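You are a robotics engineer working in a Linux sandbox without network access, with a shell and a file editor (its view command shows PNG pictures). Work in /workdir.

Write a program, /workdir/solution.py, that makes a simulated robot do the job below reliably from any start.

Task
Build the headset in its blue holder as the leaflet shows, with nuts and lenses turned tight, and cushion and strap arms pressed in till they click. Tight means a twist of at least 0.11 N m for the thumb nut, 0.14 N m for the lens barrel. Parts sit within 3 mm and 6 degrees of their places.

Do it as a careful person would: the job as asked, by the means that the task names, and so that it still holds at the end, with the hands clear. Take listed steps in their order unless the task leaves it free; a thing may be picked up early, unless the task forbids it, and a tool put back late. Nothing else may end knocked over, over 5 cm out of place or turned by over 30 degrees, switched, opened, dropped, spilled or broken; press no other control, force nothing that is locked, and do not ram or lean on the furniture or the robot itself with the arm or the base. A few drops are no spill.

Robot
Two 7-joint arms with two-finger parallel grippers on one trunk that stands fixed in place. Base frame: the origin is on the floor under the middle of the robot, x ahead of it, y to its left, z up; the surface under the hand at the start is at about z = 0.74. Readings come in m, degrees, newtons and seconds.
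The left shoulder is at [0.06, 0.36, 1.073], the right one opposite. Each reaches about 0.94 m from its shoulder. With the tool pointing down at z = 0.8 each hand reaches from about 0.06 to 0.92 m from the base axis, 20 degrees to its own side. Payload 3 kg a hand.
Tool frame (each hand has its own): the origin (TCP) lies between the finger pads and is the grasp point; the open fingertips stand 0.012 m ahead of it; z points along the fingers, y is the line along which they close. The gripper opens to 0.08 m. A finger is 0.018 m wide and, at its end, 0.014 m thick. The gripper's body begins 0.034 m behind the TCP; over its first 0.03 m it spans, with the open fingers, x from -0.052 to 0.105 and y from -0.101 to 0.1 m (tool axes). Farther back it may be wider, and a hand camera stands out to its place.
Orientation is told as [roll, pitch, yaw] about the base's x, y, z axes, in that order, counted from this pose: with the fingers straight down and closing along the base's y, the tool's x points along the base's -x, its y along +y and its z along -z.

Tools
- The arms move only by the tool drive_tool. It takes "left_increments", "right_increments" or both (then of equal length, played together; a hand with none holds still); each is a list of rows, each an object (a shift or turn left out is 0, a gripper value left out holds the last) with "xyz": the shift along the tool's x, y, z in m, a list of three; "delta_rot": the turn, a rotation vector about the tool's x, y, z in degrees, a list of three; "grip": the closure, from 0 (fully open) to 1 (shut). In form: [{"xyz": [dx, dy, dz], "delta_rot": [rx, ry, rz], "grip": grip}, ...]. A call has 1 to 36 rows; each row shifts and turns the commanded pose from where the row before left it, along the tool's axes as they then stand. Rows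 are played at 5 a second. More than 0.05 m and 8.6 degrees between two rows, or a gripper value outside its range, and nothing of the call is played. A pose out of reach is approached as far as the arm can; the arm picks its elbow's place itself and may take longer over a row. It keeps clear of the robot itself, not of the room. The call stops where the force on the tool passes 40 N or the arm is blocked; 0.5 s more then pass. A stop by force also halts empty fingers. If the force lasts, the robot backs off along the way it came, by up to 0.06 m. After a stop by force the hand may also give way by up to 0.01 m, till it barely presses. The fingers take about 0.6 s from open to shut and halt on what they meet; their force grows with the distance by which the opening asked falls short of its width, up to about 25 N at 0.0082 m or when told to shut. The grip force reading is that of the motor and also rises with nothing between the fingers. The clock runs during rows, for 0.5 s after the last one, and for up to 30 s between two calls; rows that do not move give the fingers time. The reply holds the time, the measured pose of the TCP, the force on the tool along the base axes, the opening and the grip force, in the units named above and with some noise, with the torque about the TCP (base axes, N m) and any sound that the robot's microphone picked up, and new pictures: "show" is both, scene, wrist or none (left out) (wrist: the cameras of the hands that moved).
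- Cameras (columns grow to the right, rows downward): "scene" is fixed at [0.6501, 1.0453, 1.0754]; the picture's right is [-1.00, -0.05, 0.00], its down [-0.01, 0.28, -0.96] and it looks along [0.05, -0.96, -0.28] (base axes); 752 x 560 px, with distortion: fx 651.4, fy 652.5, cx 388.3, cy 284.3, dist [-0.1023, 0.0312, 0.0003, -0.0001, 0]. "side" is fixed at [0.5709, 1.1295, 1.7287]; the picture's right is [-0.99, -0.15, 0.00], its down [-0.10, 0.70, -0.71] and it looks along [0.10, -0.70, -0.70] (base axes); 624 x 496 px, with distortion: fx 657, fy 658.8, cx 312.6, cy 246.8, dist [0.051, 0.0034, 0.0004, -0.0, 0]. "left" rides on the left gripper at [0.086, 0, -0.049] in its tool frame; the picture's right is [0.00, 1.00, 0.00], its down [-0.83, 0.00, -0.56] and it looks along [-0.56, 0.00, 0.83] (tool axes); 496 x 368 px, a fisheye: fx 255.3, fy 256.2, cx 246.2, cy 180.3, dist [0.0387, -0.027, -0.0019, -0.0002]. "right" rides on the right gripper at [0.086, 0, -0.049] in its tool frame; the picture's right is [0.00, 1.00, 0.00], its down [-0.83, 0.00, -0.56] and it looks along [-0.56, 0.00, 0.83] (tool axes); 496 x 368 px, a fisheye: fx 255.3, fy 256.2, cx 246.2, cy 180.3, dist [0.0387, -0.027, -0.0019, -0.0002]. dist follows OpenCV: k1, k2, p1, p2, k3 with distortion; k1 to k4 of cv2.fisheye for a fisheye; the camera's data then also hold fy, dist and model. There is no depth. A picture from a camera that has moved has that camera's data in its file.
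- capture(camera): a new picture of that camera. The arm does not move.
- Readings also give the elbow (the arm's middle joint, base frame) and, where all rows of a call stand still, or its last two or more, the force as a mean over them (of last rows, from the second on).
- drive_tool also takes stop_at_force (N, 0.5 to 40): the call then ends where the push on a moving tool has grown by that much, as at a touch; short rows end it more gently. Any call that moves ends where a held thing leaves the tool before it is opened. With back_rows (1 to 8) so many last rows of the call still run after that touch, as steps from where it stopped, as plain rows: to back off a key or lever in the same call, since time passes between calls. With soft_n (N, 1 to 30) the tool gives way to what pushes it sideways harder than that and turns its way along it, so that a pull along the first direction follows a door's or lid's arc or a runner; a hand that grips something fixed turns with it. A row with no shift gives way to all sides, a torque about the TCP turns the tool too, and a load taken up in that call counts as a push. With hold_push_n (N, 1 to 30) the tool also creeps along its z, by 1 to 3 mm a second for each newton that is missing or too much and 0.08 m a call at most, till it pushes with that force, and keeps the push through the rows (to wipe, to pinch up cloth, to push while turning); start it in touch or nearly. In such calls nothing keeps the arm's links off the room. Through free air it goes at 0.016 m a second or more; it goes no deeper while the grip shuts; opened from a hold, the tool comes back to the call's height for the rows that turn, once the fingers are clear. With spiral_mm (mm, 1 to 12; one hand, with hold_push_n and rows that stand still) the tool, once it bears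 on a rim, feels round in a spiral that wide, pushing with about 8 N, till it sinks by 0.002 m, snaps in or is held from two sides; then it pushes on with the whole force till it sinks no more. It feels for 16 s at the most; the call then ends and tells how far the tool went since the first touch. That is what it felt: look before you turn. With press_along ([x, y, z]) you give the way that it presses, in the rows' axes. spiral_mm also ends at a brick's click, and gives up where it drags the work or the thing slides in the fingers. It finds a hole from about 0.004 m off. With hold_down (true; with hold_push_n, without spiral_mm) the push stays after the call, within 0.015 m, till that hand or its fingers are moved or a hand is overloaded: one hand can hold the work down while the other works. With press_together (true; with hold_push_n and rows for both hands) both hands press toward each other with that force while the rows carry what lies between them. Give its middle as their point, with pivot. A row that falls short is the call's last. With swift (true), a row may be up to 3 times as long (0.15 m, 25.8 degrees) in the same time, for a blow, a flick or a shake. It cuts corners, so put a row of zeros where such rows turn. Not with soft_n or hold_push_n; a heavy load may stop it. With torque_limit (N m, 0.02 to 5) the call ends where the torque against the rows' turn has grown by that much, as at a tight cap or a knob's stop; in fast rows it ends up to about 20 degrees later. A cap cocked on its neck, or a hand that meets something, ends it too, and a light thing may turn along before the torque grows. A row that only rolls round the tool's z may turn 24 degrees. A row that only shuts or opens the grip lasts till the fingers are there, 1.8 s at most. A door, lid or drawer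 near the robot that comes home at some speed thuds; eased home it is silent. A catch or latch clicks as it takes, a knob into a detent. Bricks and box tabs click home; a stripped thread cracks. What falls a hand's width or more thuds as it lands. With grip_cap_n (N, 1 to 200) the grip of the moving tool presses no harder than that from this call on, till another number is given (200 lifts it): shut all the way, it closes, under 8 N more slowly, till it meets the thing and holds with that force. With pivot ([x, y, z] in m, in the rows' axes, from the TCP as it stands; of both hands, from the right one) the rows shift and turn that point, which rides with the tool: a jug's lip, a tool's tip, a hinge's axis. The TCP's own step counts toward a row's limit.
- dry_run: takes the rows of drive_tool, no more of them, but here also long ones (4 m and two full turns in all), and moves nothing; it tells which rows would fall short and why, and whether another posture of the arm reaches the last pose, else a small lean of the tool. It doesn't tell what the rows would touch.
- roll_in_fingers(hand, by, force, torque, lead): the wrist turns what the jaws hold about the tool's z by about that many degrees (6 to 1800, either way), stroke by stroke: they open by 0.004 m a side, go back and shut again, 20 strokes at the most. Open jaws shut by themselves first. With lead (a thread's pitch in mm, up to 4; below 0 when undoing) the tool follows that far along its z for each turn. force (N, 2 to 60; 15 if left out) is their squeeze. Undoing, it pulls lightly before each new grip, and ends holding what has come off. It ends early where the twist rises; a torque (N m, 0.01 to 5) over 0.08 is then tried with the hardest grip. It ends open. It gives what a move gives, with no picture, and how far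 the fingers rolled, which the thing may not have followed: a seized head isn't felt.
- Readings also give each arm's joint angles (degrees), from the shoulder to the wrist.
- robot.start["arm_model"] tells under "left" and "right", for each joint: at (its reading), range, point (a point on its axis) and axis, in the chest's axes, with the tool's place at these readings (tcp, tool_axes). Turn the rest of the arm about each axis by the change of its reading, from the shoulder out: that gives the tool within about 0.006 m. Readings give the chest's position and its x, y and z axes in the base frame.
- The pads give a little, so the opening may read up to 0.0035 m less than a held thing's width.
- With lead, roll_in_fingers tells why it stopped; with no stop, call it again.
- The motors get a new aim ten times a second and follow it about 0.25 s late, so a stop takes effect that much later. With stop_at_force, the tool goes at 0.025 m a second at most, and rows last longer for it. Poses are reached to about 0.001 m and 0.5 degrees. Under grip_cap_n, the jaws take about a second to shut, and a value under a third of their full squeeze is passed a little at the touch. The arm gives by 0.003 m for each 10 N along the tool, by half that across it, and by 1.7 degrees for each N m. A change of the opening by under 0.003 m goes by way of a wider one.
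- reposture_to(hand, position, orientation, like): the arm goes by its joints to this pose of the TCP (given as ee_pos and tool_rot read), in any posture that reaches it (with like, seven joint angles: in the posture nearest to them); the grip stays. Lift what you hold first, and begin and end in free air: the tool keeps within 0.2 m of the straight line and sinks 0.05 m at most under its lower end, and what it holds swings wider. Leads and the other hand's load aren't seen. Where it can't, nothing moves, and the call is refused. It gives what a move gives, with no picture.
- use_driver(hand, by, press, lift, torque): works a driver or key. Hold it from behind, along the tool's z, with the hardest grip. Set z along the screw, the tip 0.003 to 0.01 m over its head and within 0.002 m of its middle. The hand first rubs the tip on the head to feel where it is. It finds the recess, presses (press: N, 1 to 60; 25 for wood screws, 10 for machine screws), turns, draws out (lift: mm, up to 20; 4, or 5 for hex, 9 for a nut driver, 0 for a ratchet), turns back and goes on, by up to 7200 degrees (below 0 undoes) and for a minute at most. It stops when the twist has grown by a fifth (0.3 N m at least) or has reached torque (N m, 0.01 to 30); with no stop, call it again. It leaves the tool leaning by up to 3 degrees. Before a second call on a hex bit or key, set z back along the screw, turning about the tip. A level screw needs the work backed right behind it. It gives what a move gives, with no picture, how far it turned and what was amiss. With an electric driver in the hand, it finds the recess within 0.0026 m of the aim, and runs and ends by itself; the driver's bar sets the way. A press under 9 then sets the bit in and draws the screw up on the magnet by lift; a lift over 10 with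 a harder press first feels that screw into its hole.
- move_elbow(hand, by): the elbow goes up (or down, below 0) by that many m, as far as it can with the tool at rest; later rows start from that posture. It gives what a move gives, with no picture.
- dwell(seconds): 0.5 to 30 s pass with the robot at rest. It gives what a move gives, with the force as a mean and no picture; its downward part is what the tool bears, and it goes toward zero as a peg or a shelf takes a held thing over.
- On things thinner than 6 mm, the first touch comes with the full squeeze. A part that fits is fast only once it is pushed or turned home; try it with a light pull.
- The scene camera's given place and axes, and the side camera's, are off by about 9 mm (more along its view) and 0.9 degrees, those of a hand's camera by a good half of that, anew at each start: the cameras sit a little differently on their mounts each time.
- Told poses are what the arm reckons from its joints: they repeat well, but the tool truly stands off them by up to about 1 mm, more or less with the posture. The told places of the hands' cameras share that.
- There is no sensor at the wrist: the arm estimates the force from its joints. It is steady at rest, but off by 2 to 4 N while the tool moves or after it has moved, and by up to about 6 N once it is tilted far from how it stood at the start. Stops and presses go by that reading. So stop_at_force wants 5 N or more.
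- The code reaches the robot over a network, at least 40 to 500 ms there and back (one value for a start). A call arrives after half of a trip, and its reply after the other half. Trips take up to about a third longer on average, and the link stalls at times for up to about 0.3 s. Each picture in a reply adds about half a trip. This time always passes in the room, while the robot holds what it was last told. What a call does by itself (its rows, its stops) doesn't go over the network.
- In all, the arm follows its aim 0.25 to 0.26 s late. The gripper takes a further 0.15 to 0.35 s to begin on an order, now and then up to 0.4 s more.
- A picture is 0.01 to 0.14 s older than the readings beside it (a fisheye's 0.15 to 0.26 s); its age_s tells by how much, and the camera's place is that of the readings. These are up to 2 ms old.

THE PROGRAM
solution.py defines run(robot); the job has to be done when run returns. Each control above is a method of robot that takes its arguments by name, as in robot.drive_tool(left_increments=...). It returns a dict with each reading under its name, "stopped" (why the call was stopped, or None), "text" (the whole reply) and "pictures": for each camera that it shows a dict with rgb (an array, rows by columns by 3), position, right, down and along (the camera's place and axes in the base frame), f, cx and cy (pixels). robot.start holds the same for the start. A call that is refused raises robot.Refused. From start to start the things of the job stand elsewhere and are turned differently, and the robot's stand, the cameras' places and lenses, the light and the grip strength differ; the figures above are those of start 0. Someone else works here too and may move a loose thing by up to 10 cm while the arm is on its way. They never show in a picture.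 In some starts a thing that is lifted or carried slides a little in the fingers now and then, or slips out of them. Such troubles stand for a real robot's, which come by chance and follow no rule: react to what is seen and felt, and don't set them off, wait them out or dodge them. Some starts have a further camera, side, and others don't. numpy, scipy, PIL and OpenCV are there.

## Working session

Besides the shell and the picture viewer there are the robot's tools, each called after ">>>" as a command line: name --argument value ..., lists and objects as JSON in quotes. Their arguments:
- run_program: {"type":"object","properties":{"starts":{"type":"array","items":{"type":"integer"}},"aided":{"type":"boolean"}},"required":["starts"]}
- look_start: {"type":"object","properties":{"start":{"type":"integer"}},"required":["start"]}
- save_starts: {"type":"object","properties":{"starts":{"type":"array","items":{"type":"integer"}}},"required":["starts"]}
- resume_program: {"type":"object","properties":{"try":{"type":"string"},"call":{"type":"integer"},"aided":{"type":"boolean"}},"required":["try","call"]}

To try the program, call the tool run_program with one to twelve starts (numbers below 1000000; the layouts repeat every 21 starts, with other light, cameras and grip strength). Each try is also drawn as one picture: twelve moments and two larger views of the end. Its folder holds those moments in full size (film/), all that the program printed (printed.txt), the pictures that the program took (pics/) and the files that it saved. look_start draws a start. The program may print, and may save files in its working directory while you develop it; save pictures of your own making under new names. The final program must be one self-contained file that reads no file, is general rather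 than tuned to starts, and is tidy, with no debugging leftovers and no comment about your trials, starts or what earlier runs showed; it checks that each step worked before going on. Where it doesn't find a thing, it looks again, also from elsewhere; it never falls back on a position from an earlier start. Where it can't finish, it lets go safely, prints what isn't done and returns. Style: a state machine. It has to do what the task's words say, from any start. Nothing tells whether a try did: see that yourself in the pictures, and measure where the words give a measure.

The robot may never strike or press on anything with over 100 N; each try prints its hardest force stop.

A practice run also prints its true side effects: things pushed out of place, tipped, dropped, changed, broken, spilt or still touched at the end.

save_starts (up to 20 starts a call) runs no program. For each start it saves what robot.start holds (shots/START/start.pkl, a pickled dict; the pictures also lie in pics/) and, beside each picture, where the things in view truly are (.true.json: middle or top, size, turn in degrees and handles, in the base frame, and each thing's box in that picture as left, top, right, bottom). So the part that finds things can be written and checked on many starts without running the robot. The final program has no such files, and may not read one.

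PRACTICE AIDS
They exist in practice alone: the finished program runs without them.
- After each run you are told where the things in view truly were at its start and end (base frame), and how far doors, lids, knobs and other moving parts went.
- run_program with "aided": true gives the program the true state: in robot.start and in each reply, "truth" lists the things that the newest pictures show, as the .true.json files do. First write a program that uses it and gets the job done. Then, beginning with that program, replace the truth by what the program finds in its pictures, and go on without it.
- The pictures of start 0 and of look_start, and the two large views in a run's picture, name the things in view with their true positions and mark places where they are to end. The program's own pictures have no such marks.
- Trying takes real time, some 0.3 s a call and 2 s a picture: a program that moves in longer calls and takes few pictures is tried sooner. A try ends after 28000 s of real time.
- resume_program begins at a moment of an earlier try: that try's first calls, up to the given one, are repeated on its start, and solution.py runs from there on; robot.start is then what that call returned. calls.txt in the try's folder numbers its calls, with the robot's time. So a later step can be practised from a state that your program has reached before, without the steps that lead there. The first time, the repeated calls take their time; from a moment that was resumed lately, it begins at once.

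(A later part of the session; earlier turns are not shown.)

```bash
cd /workdir; cat src/70_job.py
```

```text
# ---------------------------------------------------------------- the job

FOUND, LIKELY = 0.3, 0.17
MOVED = 130.0
TOUCH = 8.0
STAYED, SLID = (0.3, 0.3, 0.3, 0.3, 0.4, 0.3), (0.7, 0.3, 3.5, 0.5, 2.5, 0.5)
SEATED, ASKEW = (0.7, 0.7, 0.5, 0.3, 0.3, 0.7), (1.5, 1.5, 2.5, 2.0, 2.0, 2.0)
FACING_ROBOT = (-120, -60)
OUTLOOKS = (630, 420), (845, 350), (600, 140)


class Stuck(Exception):
    """The job can't go on."""


class Job:
    """The state machine: each state is a method that returns the next state."""

    def __init__(self, robot):
        readings = dict(robot.start)
        self.arms = [Arm(robot, hand, readings) for hand in ('left', 'right')]
        self.places = leaflet_places()
        self.loose = [Part(place.kind) for place in self.places]
        self.holder_shape, self.cover_shape = holder_shape(), cover_shape()
        self.leaflet_shape, self.stand_shape, self.brink_shape = leaflet_shape(), stand_shape(), brink_shape()
        self.holder = self.stand = None
        self.views = [arm.view(readings['pictures'][arm.hand]) for arm in self.arms if arm.hand in readings['pictures']]
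        self.place = self.part = self.plan = self.held = None
        self.tries = collections.Counter()

    def step(self, state):
        """Runs a state and gives the next one."""
        try:
            return state()
        except Dropped:
            return self.recover
        except Blocked:
            return self.back_off if self.plan else self.give_up
        except Stuck as why:
            print(f'Giving up: {why}.')
            return self.give_up

    def count(self, what, most):
        """Counts a try at the present place, and gives up after too many."""
        self.tries[what] += 1
        if self.tries[what] > most:
            raise Stuck(f'too many tries to {what} the {self.place.name}')
        return self.tries[what]

    # What is where.

    def assembly(self, upto=None):
        """The holder with the parts fitted so far, or with those that come before a place."""
        places = self.places[:self.places.index(upto)] if upto else [p for p in self.places if p.filled]
        return [(self.holder_shape, self.holder)] + [(p.kind.shape, self.holder @ p.seat) for p in places]

    def things(self, without=None, upto=None):
        things = [(part.kind.shape, part.pose) for part in self.loose if part is not without and part.pose is not None]
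        if self.stand is not None:
            things.append((self.stand_shape, self.stand))
        return things + ([(self.brink_shape, self.holder)] + self.assembly(upto) if self.holder is not None else [])

    def note_parts(self, views, kinds, low=BENCH_LOW, high=BENCH_HIGH, least=FOUND):
        """Takes the best sightings between two corners of the bench as the places of loose parts."""
        seen = []
        for kind in kinds:
            wanted, sure = sum(part.kind is kind for part in self.loose), []
            for view in views:
                for merit, pose in sightings(view, kind.shape, BENCH_Z, low, high, wanted + 2) if len(sure) < wanted else ():
                    seen.append((merit, kind, levelled(pose, BENCH_Z)))
                    if merit > 0.5 and all(distance(pose, other) > 14 for other in sure):
                        sure.append(pose)
        unmatched = list(self.loose)
        for merit, kind, pose in sorted(seen, key=lambda sight: -sight[0]):
            gaps = {part: 15 if part.pose is None else distance(part.pose, pose) for part in unmatched if part.kind is kind}
            part = min(gaps, key=gaps.get, default=None)
            if part and gaps[part] < MOVED and merit > (least if gaps[part] <= 15 else 0.45):
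                if room(apply(pose, [(0, 0, 1)]), self.things(part)) > 3:
                    part.pose = pose
                    unmatched.remove(part)

    def sight_assembly(self, view, others):
        """Corrects the headset's pose, which has some play in the holder, by its outermost parts."""
        housing = next(index for index, place in enumerate(self.places) if place.name == 'visor housing')
        things = [(self.cover_shape, self.holder)] + self.assembly()[1:]
        fit = align(view, things[housing + 1:] or things, self.holder, (1.2, 1.2, 0.5, 0.08, 0.08, 0.5), others)
        holder = levelled(fit.change @ self.holder, BENCH_Z)
        if fit.support > (0.3 if distance(holder, self.holder) < 1.5 else 0.42):
            self.plan = self.plan._replace(goal=holder @ inverse(self.holder) @ self.plan.goal)
            self.holder = holder

    def sight_load(self, view):
        """Corrects how the part sits in the fingers, where it may have slid."""
        shape, pose = self.part.kind.shape, view.tool @ self.held
        across = unit(np.cross(view.tool[:3, 1], UP))
        about = frame(np.stack([across, view.tool[:3, 1], np.cross(across, view.tool[:3, 1])], 1), view.tool[:3, 3])
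        stayed, slid = (align(view, [(shape, pose)], about, sigma, self.assembly()) for sigma in (STAYED, SLID))
        fit = slid if slid.support > stayed.support + 0.06 else stayed
        self.held = inverse(view.tool) @ fit.change @ pose

    def sight_both(self):
        view = self.plan.arm.look()
        self.sight_load(view)
        self.sight_assembly(view, [(self.part.kind.shape, view.tool @ self.held)])

    # Getting about.

    def travel(self, arm, goal, opening=None):
        """Goes up, across and down to a pose, no higher than need be."""
        start, things = arm.pose, self.things(self.part if self.held is not None else None)
        points, radii = gripper_balls(round(max(arm.width, opening or 0)))
        if self.held is not None:
            load = apply(self.held, solid_points(self.part.kind.shape))
            points, radii = np.r_[points, load], np.r_[radii, np.zeros(len(load))]
        floor = BENCH_Z + (14 if self.held is not None or distance(start, goal) < 60 else 65)

        def clear(pose):
            there = apply(pose, points)
            return there[:, 2].min() > floor and room(there, things, radii, 10) > 9

        for level in min(start[2, 3], goal[2, 3]) + np.arange(0, 260, 10):
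            up, over = (raised(pose, max(0, level - pose[2, 3])) for pose in (start, goal))
            if clear(up) and clear(over) and all(map(clear, arm.arc(up, over, 14))):
                break
        rise = straight(start, up, 18) + [up] if distance(start, up) > 0 else []
        sink = [over] + straight(over, goal, 18) if distance(over, goal) > 0 else []
        grips = {len(rise): opening} if opening is not None and abs(opening - arm.width) > 3 else None
        if arm.follow(rise + arm.arc(up, over) + sink + [goal], grips) and distance(arm.pose, goal) > 8:
            raise Blocked()

    def make_way(self, arm):
        """Sends the other arm to rest."""
        for other in self.arms:
            if other is not arm and distance(other.pose, other.rest) > 20:
                self.travel(other, other.rest)

    def look_at(self, arm, target, yaw, gap, tilts=(15, 0, -15, 30, -30)):
        """A view of a point from a side and a distance that the arm can manage, or None."""
        for farther, tilt in itertools.product((0, 60, 120), tilts):
            pose = arm.viewpoint(np.array(target, float), yaw, tilt, gap + farther)
            if strain(arm, pose, 0) < 1 and gripper_room(pose, WIDEST, self.things(), 21) > 20:
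                with contextlib.suppress(Blocked):
                    self.make_way(arm)
                    self.travel(arm, pose, WIDEST)
                    return arm.look()
                arm.rise(30)
        return None

    def overlook(self, arm, yaw):
        """Views of an arm's half of the bench."""
        middle = 0 if self.holder is None else self.holder[1, 3]
        return list(filter(None, (self.look_at(arm, (x, middle + arm.side * y, BENCH_Z), yaw, 300) for x, y in OUTLOOKS)))

    # The states that find things.

    def find_holder(self):
        views = self.views
        for arm in self.arms + [None]:
            seen = [sight for view in views for sight in
                    sightings(view, self.holder_shape, BENCH_Z, count=1, sigma=(4, 4, 4, 0.5, 0.5, 3))]
            merit, pose = max(seen, key=lambda sight: sight.merit, default=(0, None))
            if merit > FOUND:
                self.holder = levelled(pose, BENCH_Z)
                return self.survey
            views = self.overlook(arm, 0) if arm else []
        raise Stuck('the holder was not found')

    def survey(self):
        """Learns how each camera sits from views of the holder, and finds the parts."""
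        wide, close = [], []
        for arm in self.arms[::-1]:
            outlooks, views = self.overlook(arm, 0), []
            for gap in 220, 170:
                views += filter(None, (self.look_at(arm, self.holder[:3, 3], arm.side * yaw, gap)
                                       for yaw in (0, 50, -60, -120, -185)))
                if (holder := calibrate(arm, views, self.holder_shape, self.holder)) is not None:
                    break
            else:
                raise Stuck(f'the {arm.hand} camera does not show the holder well enough')
            self.holder = holder
            for view in outlooks:
                view.remount(arm.mount)
            wide, close = wide + outlooks, close + views
        self.views = []
        self.note_parts(wide + close, dict.fromkeys(part.kind for part in self.loose))
        return self.find_leaflet

    def find_leaflet(self):
        """Finds the leaflet, which the hands have to keep clear of."""
        behind = self.holder @ placed(0, 190)
        low, high = behind[:2, 3] - [100, 250], behind[:2, 3] + [120, 250]
        for arm, yaw in itertools.product(self.arms, (0, 180)):
            view = self.look_at(arm, behind[:3, 3] + [0, 0, 50], yaw, 380, (-10, -25) if yaw == 0 else (50, 40))
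            seen = sightings(view, self.leaflet_shape, BENCH_Z, low, high, 2, yaws=FACING_ROBOT) if view else []
            if seen and seen[0].merit > FOUND:
                self.stand = seen[0].pose @ LEAN
                return self.choose
        self.stand = behind @ LEAN
        return self.choose

    def search(self):
        """Looks over the whole bench for a part that the next place needs."""
        kind = self.place.kind
        least = FOUND if self.count('find', 4) == 1 else LIKELY
        for yaw, arm in itertools.product((0, 180), self.arms):
            self.note_parts(self.overlook(arm, yaw), [kind], least=least)
            if any(part.kind is kind and part.pose is not None for part in self.loose):
                break
        return self.choose

    def relocate(self):
        """Looks from farther off at the surroundings of where the part was last seen."""
        arm, part = self.plan.arm, self.part
        spot, part.pose = part.pose[:2, 3], None
        for turned, least in (0, FOUND), (60, FOUND), (-60, LIKELY):
            view = self.look_at(arm, (*spot, BENCH_Z), arm.twist(arm.pose)[0] + turned, 240) or arm.look()
            self.note_parts([view], dict.fromkeys(other.kind for other in self.loose), spot - MOVED, spot + MOVED, least)
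            if part.pose is not None:
                break
        return self.choose

    # The states that move a part.

    def choose(self):
        """Settles which part moves next, and how."""
        place = next((place for place in self.places if not place.filled), None)
        if place is None:
            return self.finish
        if place is not self.place:
            self.place, self.tries = place, collections.Counter()
        self.count('fetch', 24)
        if any(self.plan_ahead(part) for part in self.loose):
            return self.approach
        parts = [part for part in self.loose if part.kind is place.kind and part.pose is not None]
        if not parts:
            return self.search
        plans = [(plan_move(self.arms, part, self.holder @ place.seat, self.things(part)), part) for part in parts]
        plans = [(plan, part) for plan, part in plans if plan]
        if plans:
            self.plan, self.part = min(plans, key=lambda option: option[0].cost + 2 * (not option[0].final))
            return self.approach
        raise Stuck(f'no hand can take the {place.kind.name}')

    def plan_ahead(self, part):
        """Plans to move a part away now if the growing headset would keep the hands from it."""
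        if part.pose is None or part.kind is self.place.kind or distance(part.pose, self.holder) > 230:
            return False
        place = [place for place in self.places if place.kind is part.kind][-1]
        if within_grasp(self.arms, part, self.assembly(place)):
            return False
        things = self.things(part)
        holds = pick_holds(self.arms, part, things)
        plan = staged_plan(self.arms, holds, part, self.holder @ place.seat, things, self.things(part, place))
        if plan:
            self.plan, self.part = plan, part
        return plan is not None

    def approach(self):
        """Brings the open hand over the part and looks whether it still lies there."""
        arm, part = self.plan.arm, self.part
        self.make_way(arm)
        self.travel(arm, raised(part.pose @ self.plan.grasp.pose, LOOK_HEIGHT), self.plan.opening)
        view, shape, was, others = arm.look(), part.kind.shape, part.pose, self.things(part)
        fit = align(view, [(shape, was)], was, lying(shape, 1.5), others)
        if fit.support < 0.6:
            wide = align(view, [(shape, was)], was, lying(shape, 6.0), others)
            fit = wide if wide.support > fit.support + 0.08 else fit
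        pose = fit.change @ was
        if fit.support < 0.55 and fit.support * view.colour_match(shape, pose, others) < LIKELY:
            part.distrust(self.plan.grasp)
            return self.relocate
        part.pose = levelled(pose, BENCH_Z) if was[2, 3] < BENCH_Z + 1 else pose
        return self.pick if distance(was, pose) < 4 else self.choose

    def pick(self):
        """Takes the part and measures how it sits in the fingers."""
        arm, part, grasp = self.plan.arm, self.part, self.plan.grasp
        tool = part.pose @ grasp.pose
        arm.move(raised(tool, 22))
        arm.move(tool, 4, stop_at_force=TOUCH)
        if arm.pose[2, 3] < tool[2, 3] + 2:
            arm.set_opening(0)
            if -(4 if grasp.firm else 20) < arm.width - grasp.width < 2 and arm.width > 1:
                doubt = (0.8, 0.8, 0.15, 0.1, 0.1, 2) if grasp.firm else (8, 8, 0.15, 0.1, 0.1, 15)
                merit, pose = sighting(arm.look(), part.kind.shape, part.pose, doubt, self.things(part))
                self.held, arm.load_width = inverse(arm.pose) @ (pose if merit > 0.12 else part.pose), arm.width
                return self.carry if self.plan.final else self.set_down
            arm.set_opening(self.plan.opening)
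        part.distrust(grasp)
        arm.rise(LOOK_HEIGHT)
        return self.relocate

    def let_go(self):
        arm = self.plan.arm
        self.part.pose, self.held = arm.pose @ self.held, None
        arm.set_opening(max(arm.width, self.plan.grasp.width) + RELEASE_GAP)

    def set_down(self):
        """Lays the part on the free spot."""
        arm = self.plan.arm
        tool = self.plan.goal @ inverse(self.held)
        self.travel(arm, raised(tool, 18))
        arm.move(raised(tool, -1), 3, stop_at_force=TOUCH)
        self.let_go()
        self.part.pose = levelled(self.part.pose, BENCH_Z)
        self.part.moves += 1
        arm.rise(LOOK_HEIGHT)
        return self.choose

    def put_back(self):
        """Takes the part in the fingers to a free spot."""
        arm, part = self.plan.arm, self.part
        hold = Hold(0.0, arm, self.plan.grasp, self.plan.opening)
        plan = plan_to_spot([hold], part.kind, arm.pose[:2, 3] - [150, 0], self.things(part))
        if plan is None:
            raise Stuck(f'there is no room to lay the {part.kind.name} down')
        self.plan = plan
        return self.set_down

    def carry(self):
        self.travel(self.plan.arm, raised(self.plan.goal @ inverse(self.held), self.part.kind.hover + 8))
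        return self.insert

    # The states that fit a part.

    def short_of_seat(self):
        """How far the part in the fingers stands over where it should bear."""
        return (self.plan.arm.pose @ self.held)[2, 3] - self.plan.goal[2, 3] - self.part.kind.proud

    def lower(self, sway):
        """Lowers the part until it bears; where it catches, eases it in with small circles."""
        arm, proud, before = self.plan.arm, self.part.kind.proud, math.inf
        tool = self.plan.goal @ inverse(self.held)
        arm.move(raised(tool, -2), 2, stop_at_force=TOUCH)
        while 1.3 < (short := self.short_of_seat()) < before - 1:
            pressed, before = raised(tool, proud + short - 2.5), short
            ring = [shifted(pressed, [radius * math.cos(angle), radius * math.sin(angle), 0])
                    for radius, angle in zip(np.linspace(0.4, sway, 18), np.arange(18) * np.pi / 3)]
            arm.follow(ring + [pressed], stop_at_force=3 * TOUCH)
            arm.move(raised(tool, proud + self.short_of_seat() + 0.5))
            arm.move(raised(tool, -2), 2, stop_at_force=TOUCH)

    def insert(self):
        """Lines the part up with its seat by sight and lowers it in."""
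        arm, kind = self.plan.arm, self.part.kind
        tries = self.count('insert', 12)
        self.sight_both()
        arm.move(raised(self.plan.goal @ inverse(self.held), kind.hover))
        arm.clicked = False
        self.lower(1.5 + 0.6 * ((tries - 1) % 3))
        self.sight_both()
        if 1.3 < self.short_of_seat() < 6:
            self.lower(1.5)
        if self.short_of_seat() > 1.8:
            arm.move(raised(self.plan.goal @ inverse(self.held), kind.hover + 6), 6)
            if tries % 3:
                return self.insert
            self.part.distrust(self.plan.grasp)
            return self.put_back
        if kind.proud:
            return self.screw if kind.thread else self.click
        self.let_go()
        return self.inspect

    def height_on_thread(self, expected):
        """How far the part is seen to stand over its seat."""
        goal = self.plan.goal
        fit = align(self.plan.arm.look(), [(self.part.kind.shape, raised(goal, expected))], goal,
                    (0.5, 0.5, 1.5, 0.05, 0.05, 0.01), self.assembly())
        return expected + apply(fit.change, goal[:3, 3])[2] - goal[2, 3]

    def stroke_range(self):
        """The pose where a stroke begins on the seated part, and the stroke's angle."""
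        tool = raised(self.plan.goal @ self.plan.grasp.pose, 1.0)
        back, forth = free_roll(self.plan.arm, tool, self.plan.grasp.width, self.assembly())
        return tool @ placed(yaw=back), forth - back

    def screw(self):
        """Starts the part on its thread."""
        arm, thread = self.plan.arm, self.part.kind.thread
        start, angle = self.stroke_range()
        ahead = angle - arm.twist(start)[0] + arm.twist(arm.pose)[0]
        arm.move(raised(arm.pose, -0.5))
        self.part.pose, self.held, arm.load_width = self.plan.goal, None, None
        arm.drive(rolls(min(ahead, 0.7 * thread.angle)))
        return self.run_down if thread.angle > 2 * angle else self.tighten

    def run_down(self):
        """Runs the part down a long thread with light strokes of the wrist, and ends with a firm one."""
        arm, kind = self.plan.arm, self.part.kind
        loose, light = self.plan.grasp.width + RELEASE_GAP, self.plan.grasp.width - 2
        start, angle = self.stroke_range()
        advance, height = kind.proud * angle / kind.thread.angle, kind.proud
        for _ in range(4):
            count, was = max(2, round(height / advance)), height
            for _ in range(count):
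                height = max(0, height - advance)
                arm.stroke(raised(start, max(0, height - 1)), loose, angle, light)
            height = self.height_on_thread(height)
            if height < 0.4 or height > was - count * advance / 3:
                break
        arm.stroke(start, loose, angle, 0)
        return self.tighten

    def tighten(self):
        """Turns the part on until the wrist feels the twist that it needs."""
        arm, thread, loose = self.plan.arm, self.part.kind.thread, self.plan.grasp.width + RELEASE_GAP
        start, angle = self.stroke_range()
        if self.count('tighten', 16) % 4 == 0 and thread.angle > 2 * angle:
            arm.stroke(start, loose, angle, 0)
        arm.stroke(start @ placed(yaw=max(0, angle - 75) / 2), loose)
        reply = arm.call('roll_in_fingers', hand=arm.hand, by=55, force=25, torque=thread.torque)
        return self.inspect if 'rose to the torque' in reply['text'] else self.tighten

    def click(self):
        """Presses the part in with the grip until it clicks."""
        arm = self.plan.arm
        if not arm.clicked:
            resting = arm.aim
            arm.move(raised(resting, -8), 2)
            arm.move(resting, 4)
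        self.let_go()
        return self.inspect if arm.clicked else self.press

    def press(self):
        """Presses on the part from above with the fingertips."""
        tries = self.count('press in', 3)
        self.plan.arm.rise(40)
        self.part.pose = self.plan.goal
        ways = [(strain(arm, self.holder @ way.pose, 25) + way.cost + (arm is not self.plan.arm), arm, way)
                for arm in self.arms for way in self.place.presses]
        _, arm, way = min(ways, key=lambda option: option[0])
        tool = self.holder @ way.pose
        self.plan = self.plan._replace(arm=arm)
        self.make_way(arm)
        self.travel(arm, raised(tool, 20), way.width)
        arm.set_opening(way.width)
        arm.clicked = False
        arm.move(raised(tool, -14), 2, stop_at_force=15 + 6 * tries)
        return self.inspect if arm.clicked else self.press

    def inspect(self):
        """Looks whether the part sits in its place; one that sits askew counts as loose again."""
        arm, part = self.plan.arm, self.part
        arm.rise(40)
        view, shape = arm.look(), part.kind.shape
        self.sight_assembly(view, [(shape, self.plan.goal)])
        goal = self.plan.goal
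        seated, askew = (align(view, [(shape, goal)], goal, sigma, self.assembly()) for sigma in (SEATED, ASKEW))
        points = apply(goal, solid_points(shape))
        off = (apply(askew.change, points) - points)[:, 2].max()
        if not part.kind.proud and off > 2.5 and askew.support > max(0.5, seated.support + 0.12):
            self.count('seat', 4)
            part.pose = askew.change @ goal
            return self.choose
        self.place.filled = True
        self.loose.remove(part)
        return self.choose

    # The states after a mishap, and the last ones.

    def recover(self):
        """Goes on after the part has slipped out of the fingers."""
        arm = self.plan.arm
        self.part.pose, self.held = arm.pose @ self.held, None
        arm.rise(30)
        return self.relocate

    def back_off(self):
        """Goes on after an arm was stopped on its way."""
        self.count('reach', 6)
        for arm in self.arms:
            if distance(arm.pose, arm.rest) > 20:
                arm.rise(40)
        if self.part in self.loose:
            self.part.distrust(self.plan.grasp)
        return self.choose if self.held is None else self.put_back

    def give_up(self):
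        """Lays down what a hand holds, and opens the fingers."""
        with contextlib.suppress(Blocked, Dropped, Stuck):
            if self.held is not None:
                self.put_back()
                self.set_down()
            elif self.plan:
                self.plan.arm.set_opening(self.plan.opening)
        return self.finish

    def finish(self):
        """Takes the hands clear and tells what isn't done."""
        for arm in self.arms:
            with contextlib.suppress(Blocked, Dropped):
                self.travel(arm, arm.rest)
        missing = [place.name for place in self.places if not place.filled]
        print('Not fitted: ' + ', '.join(missing) + '.' if missing else 'The headset is built.')


def run(robot):
    job = Job(robot)
    state = job.find_holder
    while state:
        state = job.step(state)
```

```bash
cd /workdir; cat src/35_parts.py; cat src/60_planning.py
```

```text
# ---------------------------------------------------------------- the parts and their places

DOWN = np.diag([-1.0, 1.0, -1.0])
FINGER_TIP, FINGER_HALF = 12.0, 9.0
TILTS = (-20, -10, 0, 10, 20, 30, 40, 50)

# The tool's pose in a part's frame, the width between the pads, what speaks against the grasp,
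# and whether it is firm enough to fit the part with or only serves to move it.
Grasp = collections.namedtuple('Grasp', 'pose width tilt cost firm')
# How many degrees a thread takes to come home, and the twist in N m that proves it tight.
Thread = collections.namedtuple('Thread', 'angle torque')


def pinches(spots, yaws, width, floors, tilts=TILTS, best_tilt=15, cost=0.0, firm=True):
    """Grasps across a part at each spot, closing direction, fingertip height and lean of the tool."""
    grasps = []
    for (u, v), yaw, floor, tilt in itertools.product(spots, yaws, floors, tilts):
        c, s = math.cos(math.radians(tilt)), math.sin(math.radians(tilt))
        tool = frame(turn([0, tilt, 0]) @ DOWN, [3 * s, 0, floor + FINGER_TIP * c + FINGER_HALF * abs(s)])
        extra = abs(tilt - best_tilt) / 30 + 0.15 * (floor - floors[0])
        grasps.append(Grasp(placed(u, v, 0, yaw) @ tool, width, tilt, cost + extra, firm))
    return grasps


def skewed(yaws, width, floor):
    """Grasps across a flat part that close at a slant to its sides, for when nothing else has room."""
    grasps = []
    for skew in -30, -15, 15, 30:
        slant = math.radians(abs(skew))
        grasps += pinches([(0, 0)], [yaw + skew for yaw in yaws], (width + 2 * FINGER_HALF * math.sin(slant)) / math.cos(slant),
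                          (floor,), (0, 20, 40, 50), cost=4 + abs(skew) / 5, firm=False)
    return grasps


def round_grasps(width, floor):
    """Grasps of a round part from every side. Only an upright tool can screw it in."""
    yaws = range(0, 360, 15)
    return (pinches([(0, 0)], yaws, width, (floor,), (0,), 0)
            + pinches([(0, 0)], yaws, width, (floor,), (20, 30, 40, 50), 0, firm=False))


class Kind:
    """What parts of one sort share.

    hover is how far over its seat such a part is lined up, and proud how far over its seat it comes
    to bear before it is screwed or clicked home.
    """

    def __init__(self, name, shape, grasps, hover, proud=0.0, thread=None):
        self.name, self.shape, self.grasps = name, shape, grasps
        self.hover, self.proud, self.thread = hover, proud, thread


class Place:
    """A place in the headset: the kind of part it takes, and its seat in the headset's frame.

    presses are the ways to set the fingertips on a part that has to click home there.
    """

    def __init__(self, name, kind, seat, presses=()):
        self.name, self.kind, self.seat, self.presses = name, kind, seat, presses
        self.filled = False


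class Part:
    """A part that isn't fitted yet: where it was last seen, and the grasps that it may be taken with."""

    def __init__(self, kind):
        self.kind, self.pose, self.grasps, self.moves = kind, None, kind.grasps, 0

    def distrust(self, failed):
        """Counts a failure against a grasp and those that are much like it."""
        def alike(grasp):
            return distance(grasp.pose, failed.pose) < 8 and grasp.pose[:3, 1] @ failed.pose[:3, 1] > 0.95

        self.grasps = [grasp._replace(cost=grasp.cost + 2 * alike(grasp)) for grasp in self.grasps]


def leaflet_places():
    """The places of the headset in the order of the leaflet."""
    middle, lengthwise, crosswise = [(0, 0)], (90, 270), (0, 180)
    square = lengthwise + crosswise
    camera = Kind('camera module', camera_shape(), pinches(middle, square, 16, (6, 8, 11)) + skewed(square, 16, 6), 14)
    board = Kind('main board', board_shape(),
                 pinches(middle, lengthwise, 16, (4.5, 6)) + pinches(middle, crosswise, 32, (6.5,), cost=2.0, firm=False), 49)
    battery = Kind('battery', battery_shape(),
                   pinches([(-11, 0), (11, 0)], crosswise, 36, (4.7,), cost=0.2)
                   + pinches(middle, crosswise, 36, (4.7,)) + pinches(middle, lengthwise, 48, (4.7,))
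                   + skewed(crosswise, 36, 2.5), 9)
    fan = Kind('fan', fan_shape(),
               pinches([(-11, 0), (11, 0)], crosswise, 40, (4.7,), cost=0.3)
               + pinches([(0, -11), (0, 11)], lengthwise, 40, (4.7,), cost=0.3)
               + pinches(middle, square, 40, (4.7,)) + skewed(square, 40, 2.5), 9)
    carrier = Kind('screen carrier', carrier_shape(),
                   pinches(middle, crosswise, 56, (6.5,))
                   + pinches([(-20, 0), (20, 0)], crosswise, 56, (8,), cost=2.0, firm=False)
                   + pinches([(-45, 0), (45, 0), (-70, 0), (70, 0)], crosswise, 56, (7,), cost=4.0, firm=False)
                   + pinches(middle, lengthwise, 19, (14.8,), cost=5.0, firm=False), 47)
    screen = Kind('eye screen', screen_shape(), pinches(middle, square, 44, (4.5,)) + skewed(square, 44, 2.5), 9)
    housing = Kind('visor housing', housing_shape(),
                   pinches([(0, EYE[1])], lengthwise, 25, (21.5,), best_tilt=0)
                   + pinches([(0, 46.5), (-45, -46.5), (45, -46.5)], crosswise, 3, (27.5,), best_tilt=0, cost=5.0, firm=False)
                   + pinches([(-98, 0), (98, 0)], lengthwise, 18, (27.5,), best_tilt=0, cost=6.0, firm=False), 24)
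    nut = Kind('thumb nut', nut_shape(), round_grasps(16, 9.4), 17, 5.0, Thread(2250, 0.135))
    lens = Kind('lens barrel', lens_shape(), round_grasps(49, 11), 14, 2.0, Thread(90, 0.25))
    cushion = Kind('face cushion', cushion_shape(),
                   pinches([(0, 41)], crosswise, 13, (15, 20), best_tilt=0)
                   + pinches([(-85, 0), (85, 0)], lengthwise, 13, (35,), best_tilt=0, cost=2.0), 24, 1.2)
    strap = Kind('strap arm', strap_shape(),
                 pinches([(20, 0), (30, 0), (40, 0)], (0,), 24.5, (2,), (40, 45, 50), best_tilt=45)
                 + pinches([(5, 0), (-12, 0), (22, 0)], crosswise, 24.5, (3, 7.2), (0, 20), 0, firm=False)
                 + pinches([(-30, 0), (37, 0), (50, 0)], crosswise, 24.5, (3, 7.2), (0, 20), 0, 1.5, False),
                 26, 1.5)

    sides = (('left', -1), ('right', 1))
    standing = frame(turn([0, -90, 0]), [-SOCKET + 5.6, 0, 91.5])
    return [
        *(Place(f'{name} camera module', camera, placed(side * POCKET[0], POCKET[1], 12)) for name, side in sides),
        Place('main board', board, placed(0, PLATE, 15.4)),
        Place('fan', fan, placed(BAY, PLATE, 17.6)),
        Place('battery', battery, placed(-BAY, PLATE, 17.6)),
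        Place('screen carrier', carrier, placed(0, PLATE, 17.6)),
        *(Place(f'{name} eye screen', screen, placed(side * EYE[0], EYE[1], 32.3)) for name, side in sides),
        Place('visor housing', housing, placed(0, 0, 21.4)),
        *(Place(f'{name} thumb nut', nut, placed(side * STUD, 0, 47.5)) for name, side in sides),
        *(Place(f'{name} lens barrel', lens, placed(side * EYE[0], EYE[1], 45.9)) for name, side in sides),
        Place('face cushion', cushion, placed(0, 0, 50.7), pinches(middle, (38, 142, 218, 322), 80, (89,), (0, 10, 20), 0)),
        *(Place(f'{name} strap arm', strap, placed(yaw=90 + 90 * side) @ standing,
                pinches([(side * SOCKET, 0)], square, 0, (150,), (0, 10, 20), 0)) for name, side in sides)]
# ---------------------------------------------------------------- planning

BACK_OF_BENCH = 1050.0
LOOK_HEIGHT = 45.0
RELEASE_GAP = 5.0

# An arm with a grasp, how wide its fingers come, and what speaks against it.
Hold = collections.namedtuple('Hold', 'cost arm grasp opening')
# A hold that takes a part to a goal, which is its seat or a free spot on the way there.
Plan = collections.namedtuple('Plan', 'cost arm grasp opening goal final')


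def box_points(low, high, spacing):
    """Points on the surface of a box."""
    axes = [np.linspace(a, b, max(2, math.ceil((b - a) / spacing) + 1)) for a, b in zip(low, high)]
    points = np.stack(np.meshgrid(*axes), -1).reshape(-1, 3)
    return points[np.any((points == low) | (points == high), 1)]


@functools.cache
def gripper_balls(opening):
    """The gripper and wrist as small balls in the tool's frame: their middles and radii."""
    boxes = gripper_boxes(opening)
    fingers = np.concatenate([box_points(low, high, 4.6) for low, high in boxes[:8]])
    body = np.concatenate([box_points(low, high, 12) for low, high in boxes[8:]])
    wrist = box_points(np.array([-45, -45, -200]), np.array([45, 45, -110]), 30)
    radii = np.repeat([0.0, 5.0, 15.0], [len(fingers), len(body), len(wrist)])
    return np.concatenate([fingers, body, wrist]), radii


@functools.cache
def solid_points(shape):
    """Points along the edges of a thing's solids."""
    points = []
    for low, high, outline, _ in shape.prisms:
        length = np.linalg.norm(np.roll(outline, -1, 0) - outline, axis=1).sum()
        ring = np.r_[outline[::max(1, len(outline) // 8)], around(outline, math.ceil(length / 6))]
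        points += [np.c_[ring, np.full(len(ring), z)] for z in (low, high)]
    return np.concatenate(points)


def room(points, things, radii=0.0, enough=Shape.BORDER):
    """The least distance from points or balls to any of the things, up to what is enough."""
    radii = np.broadcast_to(radii, len(points))
    least, low, high = min(enough, Shape.BORDER - radii.max()), points.min(0), points.max(0)
    for shape, pose in things:
        if math.dist(pose[:3, 3], np.clip(pose[:3, 3], low, high)) < shape.extent:
            local = (points - pose[:3, 3]) @ pose[:3, :3]
            slack = (Shape.BORDER - least - radii)[:, None]
            near = np.all((local > shape.box[0] + slack) & (local < shape.box[1] - slack), 1)
            if near.any():
                least = min(least, float((shape.clearance(local[near]) - radii[near]).min()))
    return least


def gripper_room(tool, opening, things, enough=4.0):
    """The least distance from the gripper to the things, the bench and what stands at its back."""
    points, radii = gripper_balls(round(opening))
    points = apply(tool, points)
    free = np.minimum(points[:, 2] - BENCH_Z + 0.5, BACK_OF_BENCH - points[:, 0]) - radii
    return room(points, things, radii, min(enough, float(free.min())))


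def strain(arm, tool, rise):
    """What it costs an arm to work between a pose and some way over it; infinite if it can't."""
    reach = min(arm.spare_reach(tool), arm.spare_reach(raised(tool, rise)))
    if reach < 2 or tool[2, 2] > -0.55 or (twist := arm.spare_twist(tool)) < 10:
        return math.inf
    return max(0, 35 - reach) ** 2 / 300 + max(0, 30 - twist) / 10


def pick_hold(arm, shape, grasp, pose, things):
    """How an arm would take a loose part with a grasp, or None."""
    tool, holds = pose @ grasp.pose, []
    cost = strain(arm, tool, LOOK_HEIGHT + 25)
    for gap, extra in ((14, 0.0), (9, 0.5), (5, 1.5)) if cost < math.inf else ():
        opening = min(WIDEST, grasp.width + gap)
        free = gripper_room(tool, opening, things)
        if free >= 0.7 and gripper_room(tool, opening, [(shape, pose)]) >= 0.5:
            holds.append(Hold(cost + extra + 0.4 * (4 - free) + 1.5 * max(0, 1.8 - free), arm, grasp, opening))
            if free > 3:
                break
    return min(holds, key=lambda hold: hold.cost, default=None)


def pick_holds(arms, part, things):
    """All ways to take a part, the best first."""
    holds = (pick_hold(arm, part.kind.shape, grasp, part.pose, things) for arm in arms for grasp in part.grasps)
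    return sorted(filter(None, holds), key=lambda hold: hold.cost + hold.grasp.cost)


def drop_cost(arm, kind, grasp, goal, things, final, limit=math.inf):
    """What it costs an arm to bring a part to a goal with a grasp and let go; infinite from a limit on."""
    if final and not grasp.firm:
        return math.inf
    tool, screwing = goal @ grasp.pose, final and kind.thread
    cost = strain(arm, tool, kind.hover + 25)
    if screwing and cost < limit:
        cost = 2 * cost + max(0, 80 - arm.spare_twist(tool)) / 10
    if cost >= limit or screwing and any(
            gripper_room(tool @ placed(yaw=yaw), 1.55 * grasp.width, things) <= 1 for yaw in (0, 25, 50)):
        return math.inf
    free = min(gripper_room(tool, grasp.width + gap, things) for gap in (0, RELEASE_GAP))
    cost += max(0, 3 - free) * 0.6
    return cost if cost < limit and free >= 0.7 else math.inf


def free_roll(arm, tool, width, things):
    """The angles between which an upright tool can roll about a round part and open from it."""
    limits = []
    for way in -5, 5:
        angle = 0
        while abs(angle) < 280:
            pose = tool @ placed(yaw=angle + way)
            if arm.spare_twist(pose) < 28 or min(gripper_room(pose, width * k, things) for k in (1.0, 1.55)) < 1.0:
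                break
            angle += way
        limits.append(angle)
    return limits


def equivalents(shape, pose, step=15):
    """The poses in which a part looks the same."""
    return [pose @ placed(yaw=yaw) for yaw in range(0, 360, shape.period or step)]


def direct_plan(holds, kind, seat, things):
    """The best way straight to the seat, or None."""
    best, limit, hopeless = None, math.inf, set()
    for hold in holds:
        cost = hold.cost + hold.grasp.cost
        if cost < limit and hold.grasp.firm and hold.arm not in hopeless:
            for goal in equivalents(kind.shape, seat):
                total = cost + drop_cost(hold.arm, kind, hold.grasp, goal, things, True, limit - cost)
                if total < limit:
                    best, limit = Plan(total, hold.arm, hold.grasp, hold.opening, goal, True), total
            if not kind.shape.period:
                hopeless.add(hold.arm)
    return best


def free_spots(shape, near, things):
    """Poses on the bench where a part could lie, the nearest to a point first, with how cramped they are."""
    spots = plane_points(BENCH_LOW + 60, BENCH_HIGH - [200, 60], 20, BENCH_Z).reshape(-1, 3)
    for spot in spots[np.argsort(np.linalg.norm(spots[:, :2] - near, axis=1))]:
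        if room(spot[None] + [0, 0, 2], things) >= 32:
            for yaw in range(0, 360, 30) if shape.period else (0,):
                pose = placed(*spot, yaw)
                if (free := room(apply(pose, solid_points(shape)), things)) >= 22:
                    yield pose, (Shape.BORDER - free) / 15


def plan_to_spot(holds, kind, near, things, onward=lambda spot, limit: 0.0):
    """The best way to a free spot, counting what the way onward from there costs; or None."""
    best, limit, workable = None, math.inf, 0
    for spot, cramped in itertools.islice(free_spots(kind.shape, near, things), 500 if holds else 0):
        later = cramped + onward(spot, limit - cramped - holds[0].cost)
        for hold, goal in itertools.product(holds[:12], equivalents(kind.shape, spot, 60)):
            cost = later + hold.cost + hold.grasp.cost / 2
            if cost < limit:
                cost += drop_cost(hold.arm, kind, hold.grasp, goal, things, False, limit - cost)
                if cost < limit:
                    best, limit = Plan(cost, hold.arm, hold.grasp, hold.opening, goal, False), cost
        workable += best is not None
        if workable >= 60:
            break
    return best


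def staged_plan(arms, holds, part, seat, things, later):
    """The best first leg of a way to the seat over a free spot of the bench, or None.

    later are the things as they will be when the part's turn comes.
    """
    kind, endings = part.kind, []
    for arm, grasp in itertools.product(arms, part.grasps if holds else ()):
        goals = equivalents(kind.shape, seat, 360)
        cost = grasp.cost + min(drop_cost(arm, kind, grasp, goal, later, True) for goal in goals)
        if cost < math.inf:
            endings.append((cost, arm, grasp))
    endings = sorted(endings, key=lambda ending: ending[0])[:10]

    def onward(spot, limit):
        least = math.inf
        for cost, arm, grasp in endings:
            if cost < min(least, limit) and (hold := pick_hold(arm, kind.shape, grasp, spot, later)):
                least = min(least, cost + hold.cost)
        return least

    near = (part.pose[:2, 3] + seat[:2, 3]) / 2 - [80, 0]
    return plan_to_spot(holds, kind, near, things, onward) if endings else None


def plan_move(arms, part, seat, things):
    """How to move a loose part toward its seat, or None if no hand can."""
    holds = pick_holds(arms, part, things)
    direct = direct_plan(holds, part.kind, seat, things)
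    if direct and direct.cost < 3.5 + 4 * part.moves:
        return direct
    staged = staged_plan(arms, holds, part, seat, things, things)
    return staged if staged and (not direct or staged.cost + 2 < direct.cost) else direct


def within_grasp(arms, part, things):
    """Whether some hand can take a part without strain."""
    holds = (pick_hold(arm, part.kind.shape, grasp, part.pose, things) for grasp in part.grasps for arm in arms)
    return any(hold and hold.cost < 3 for hold in holds)
```

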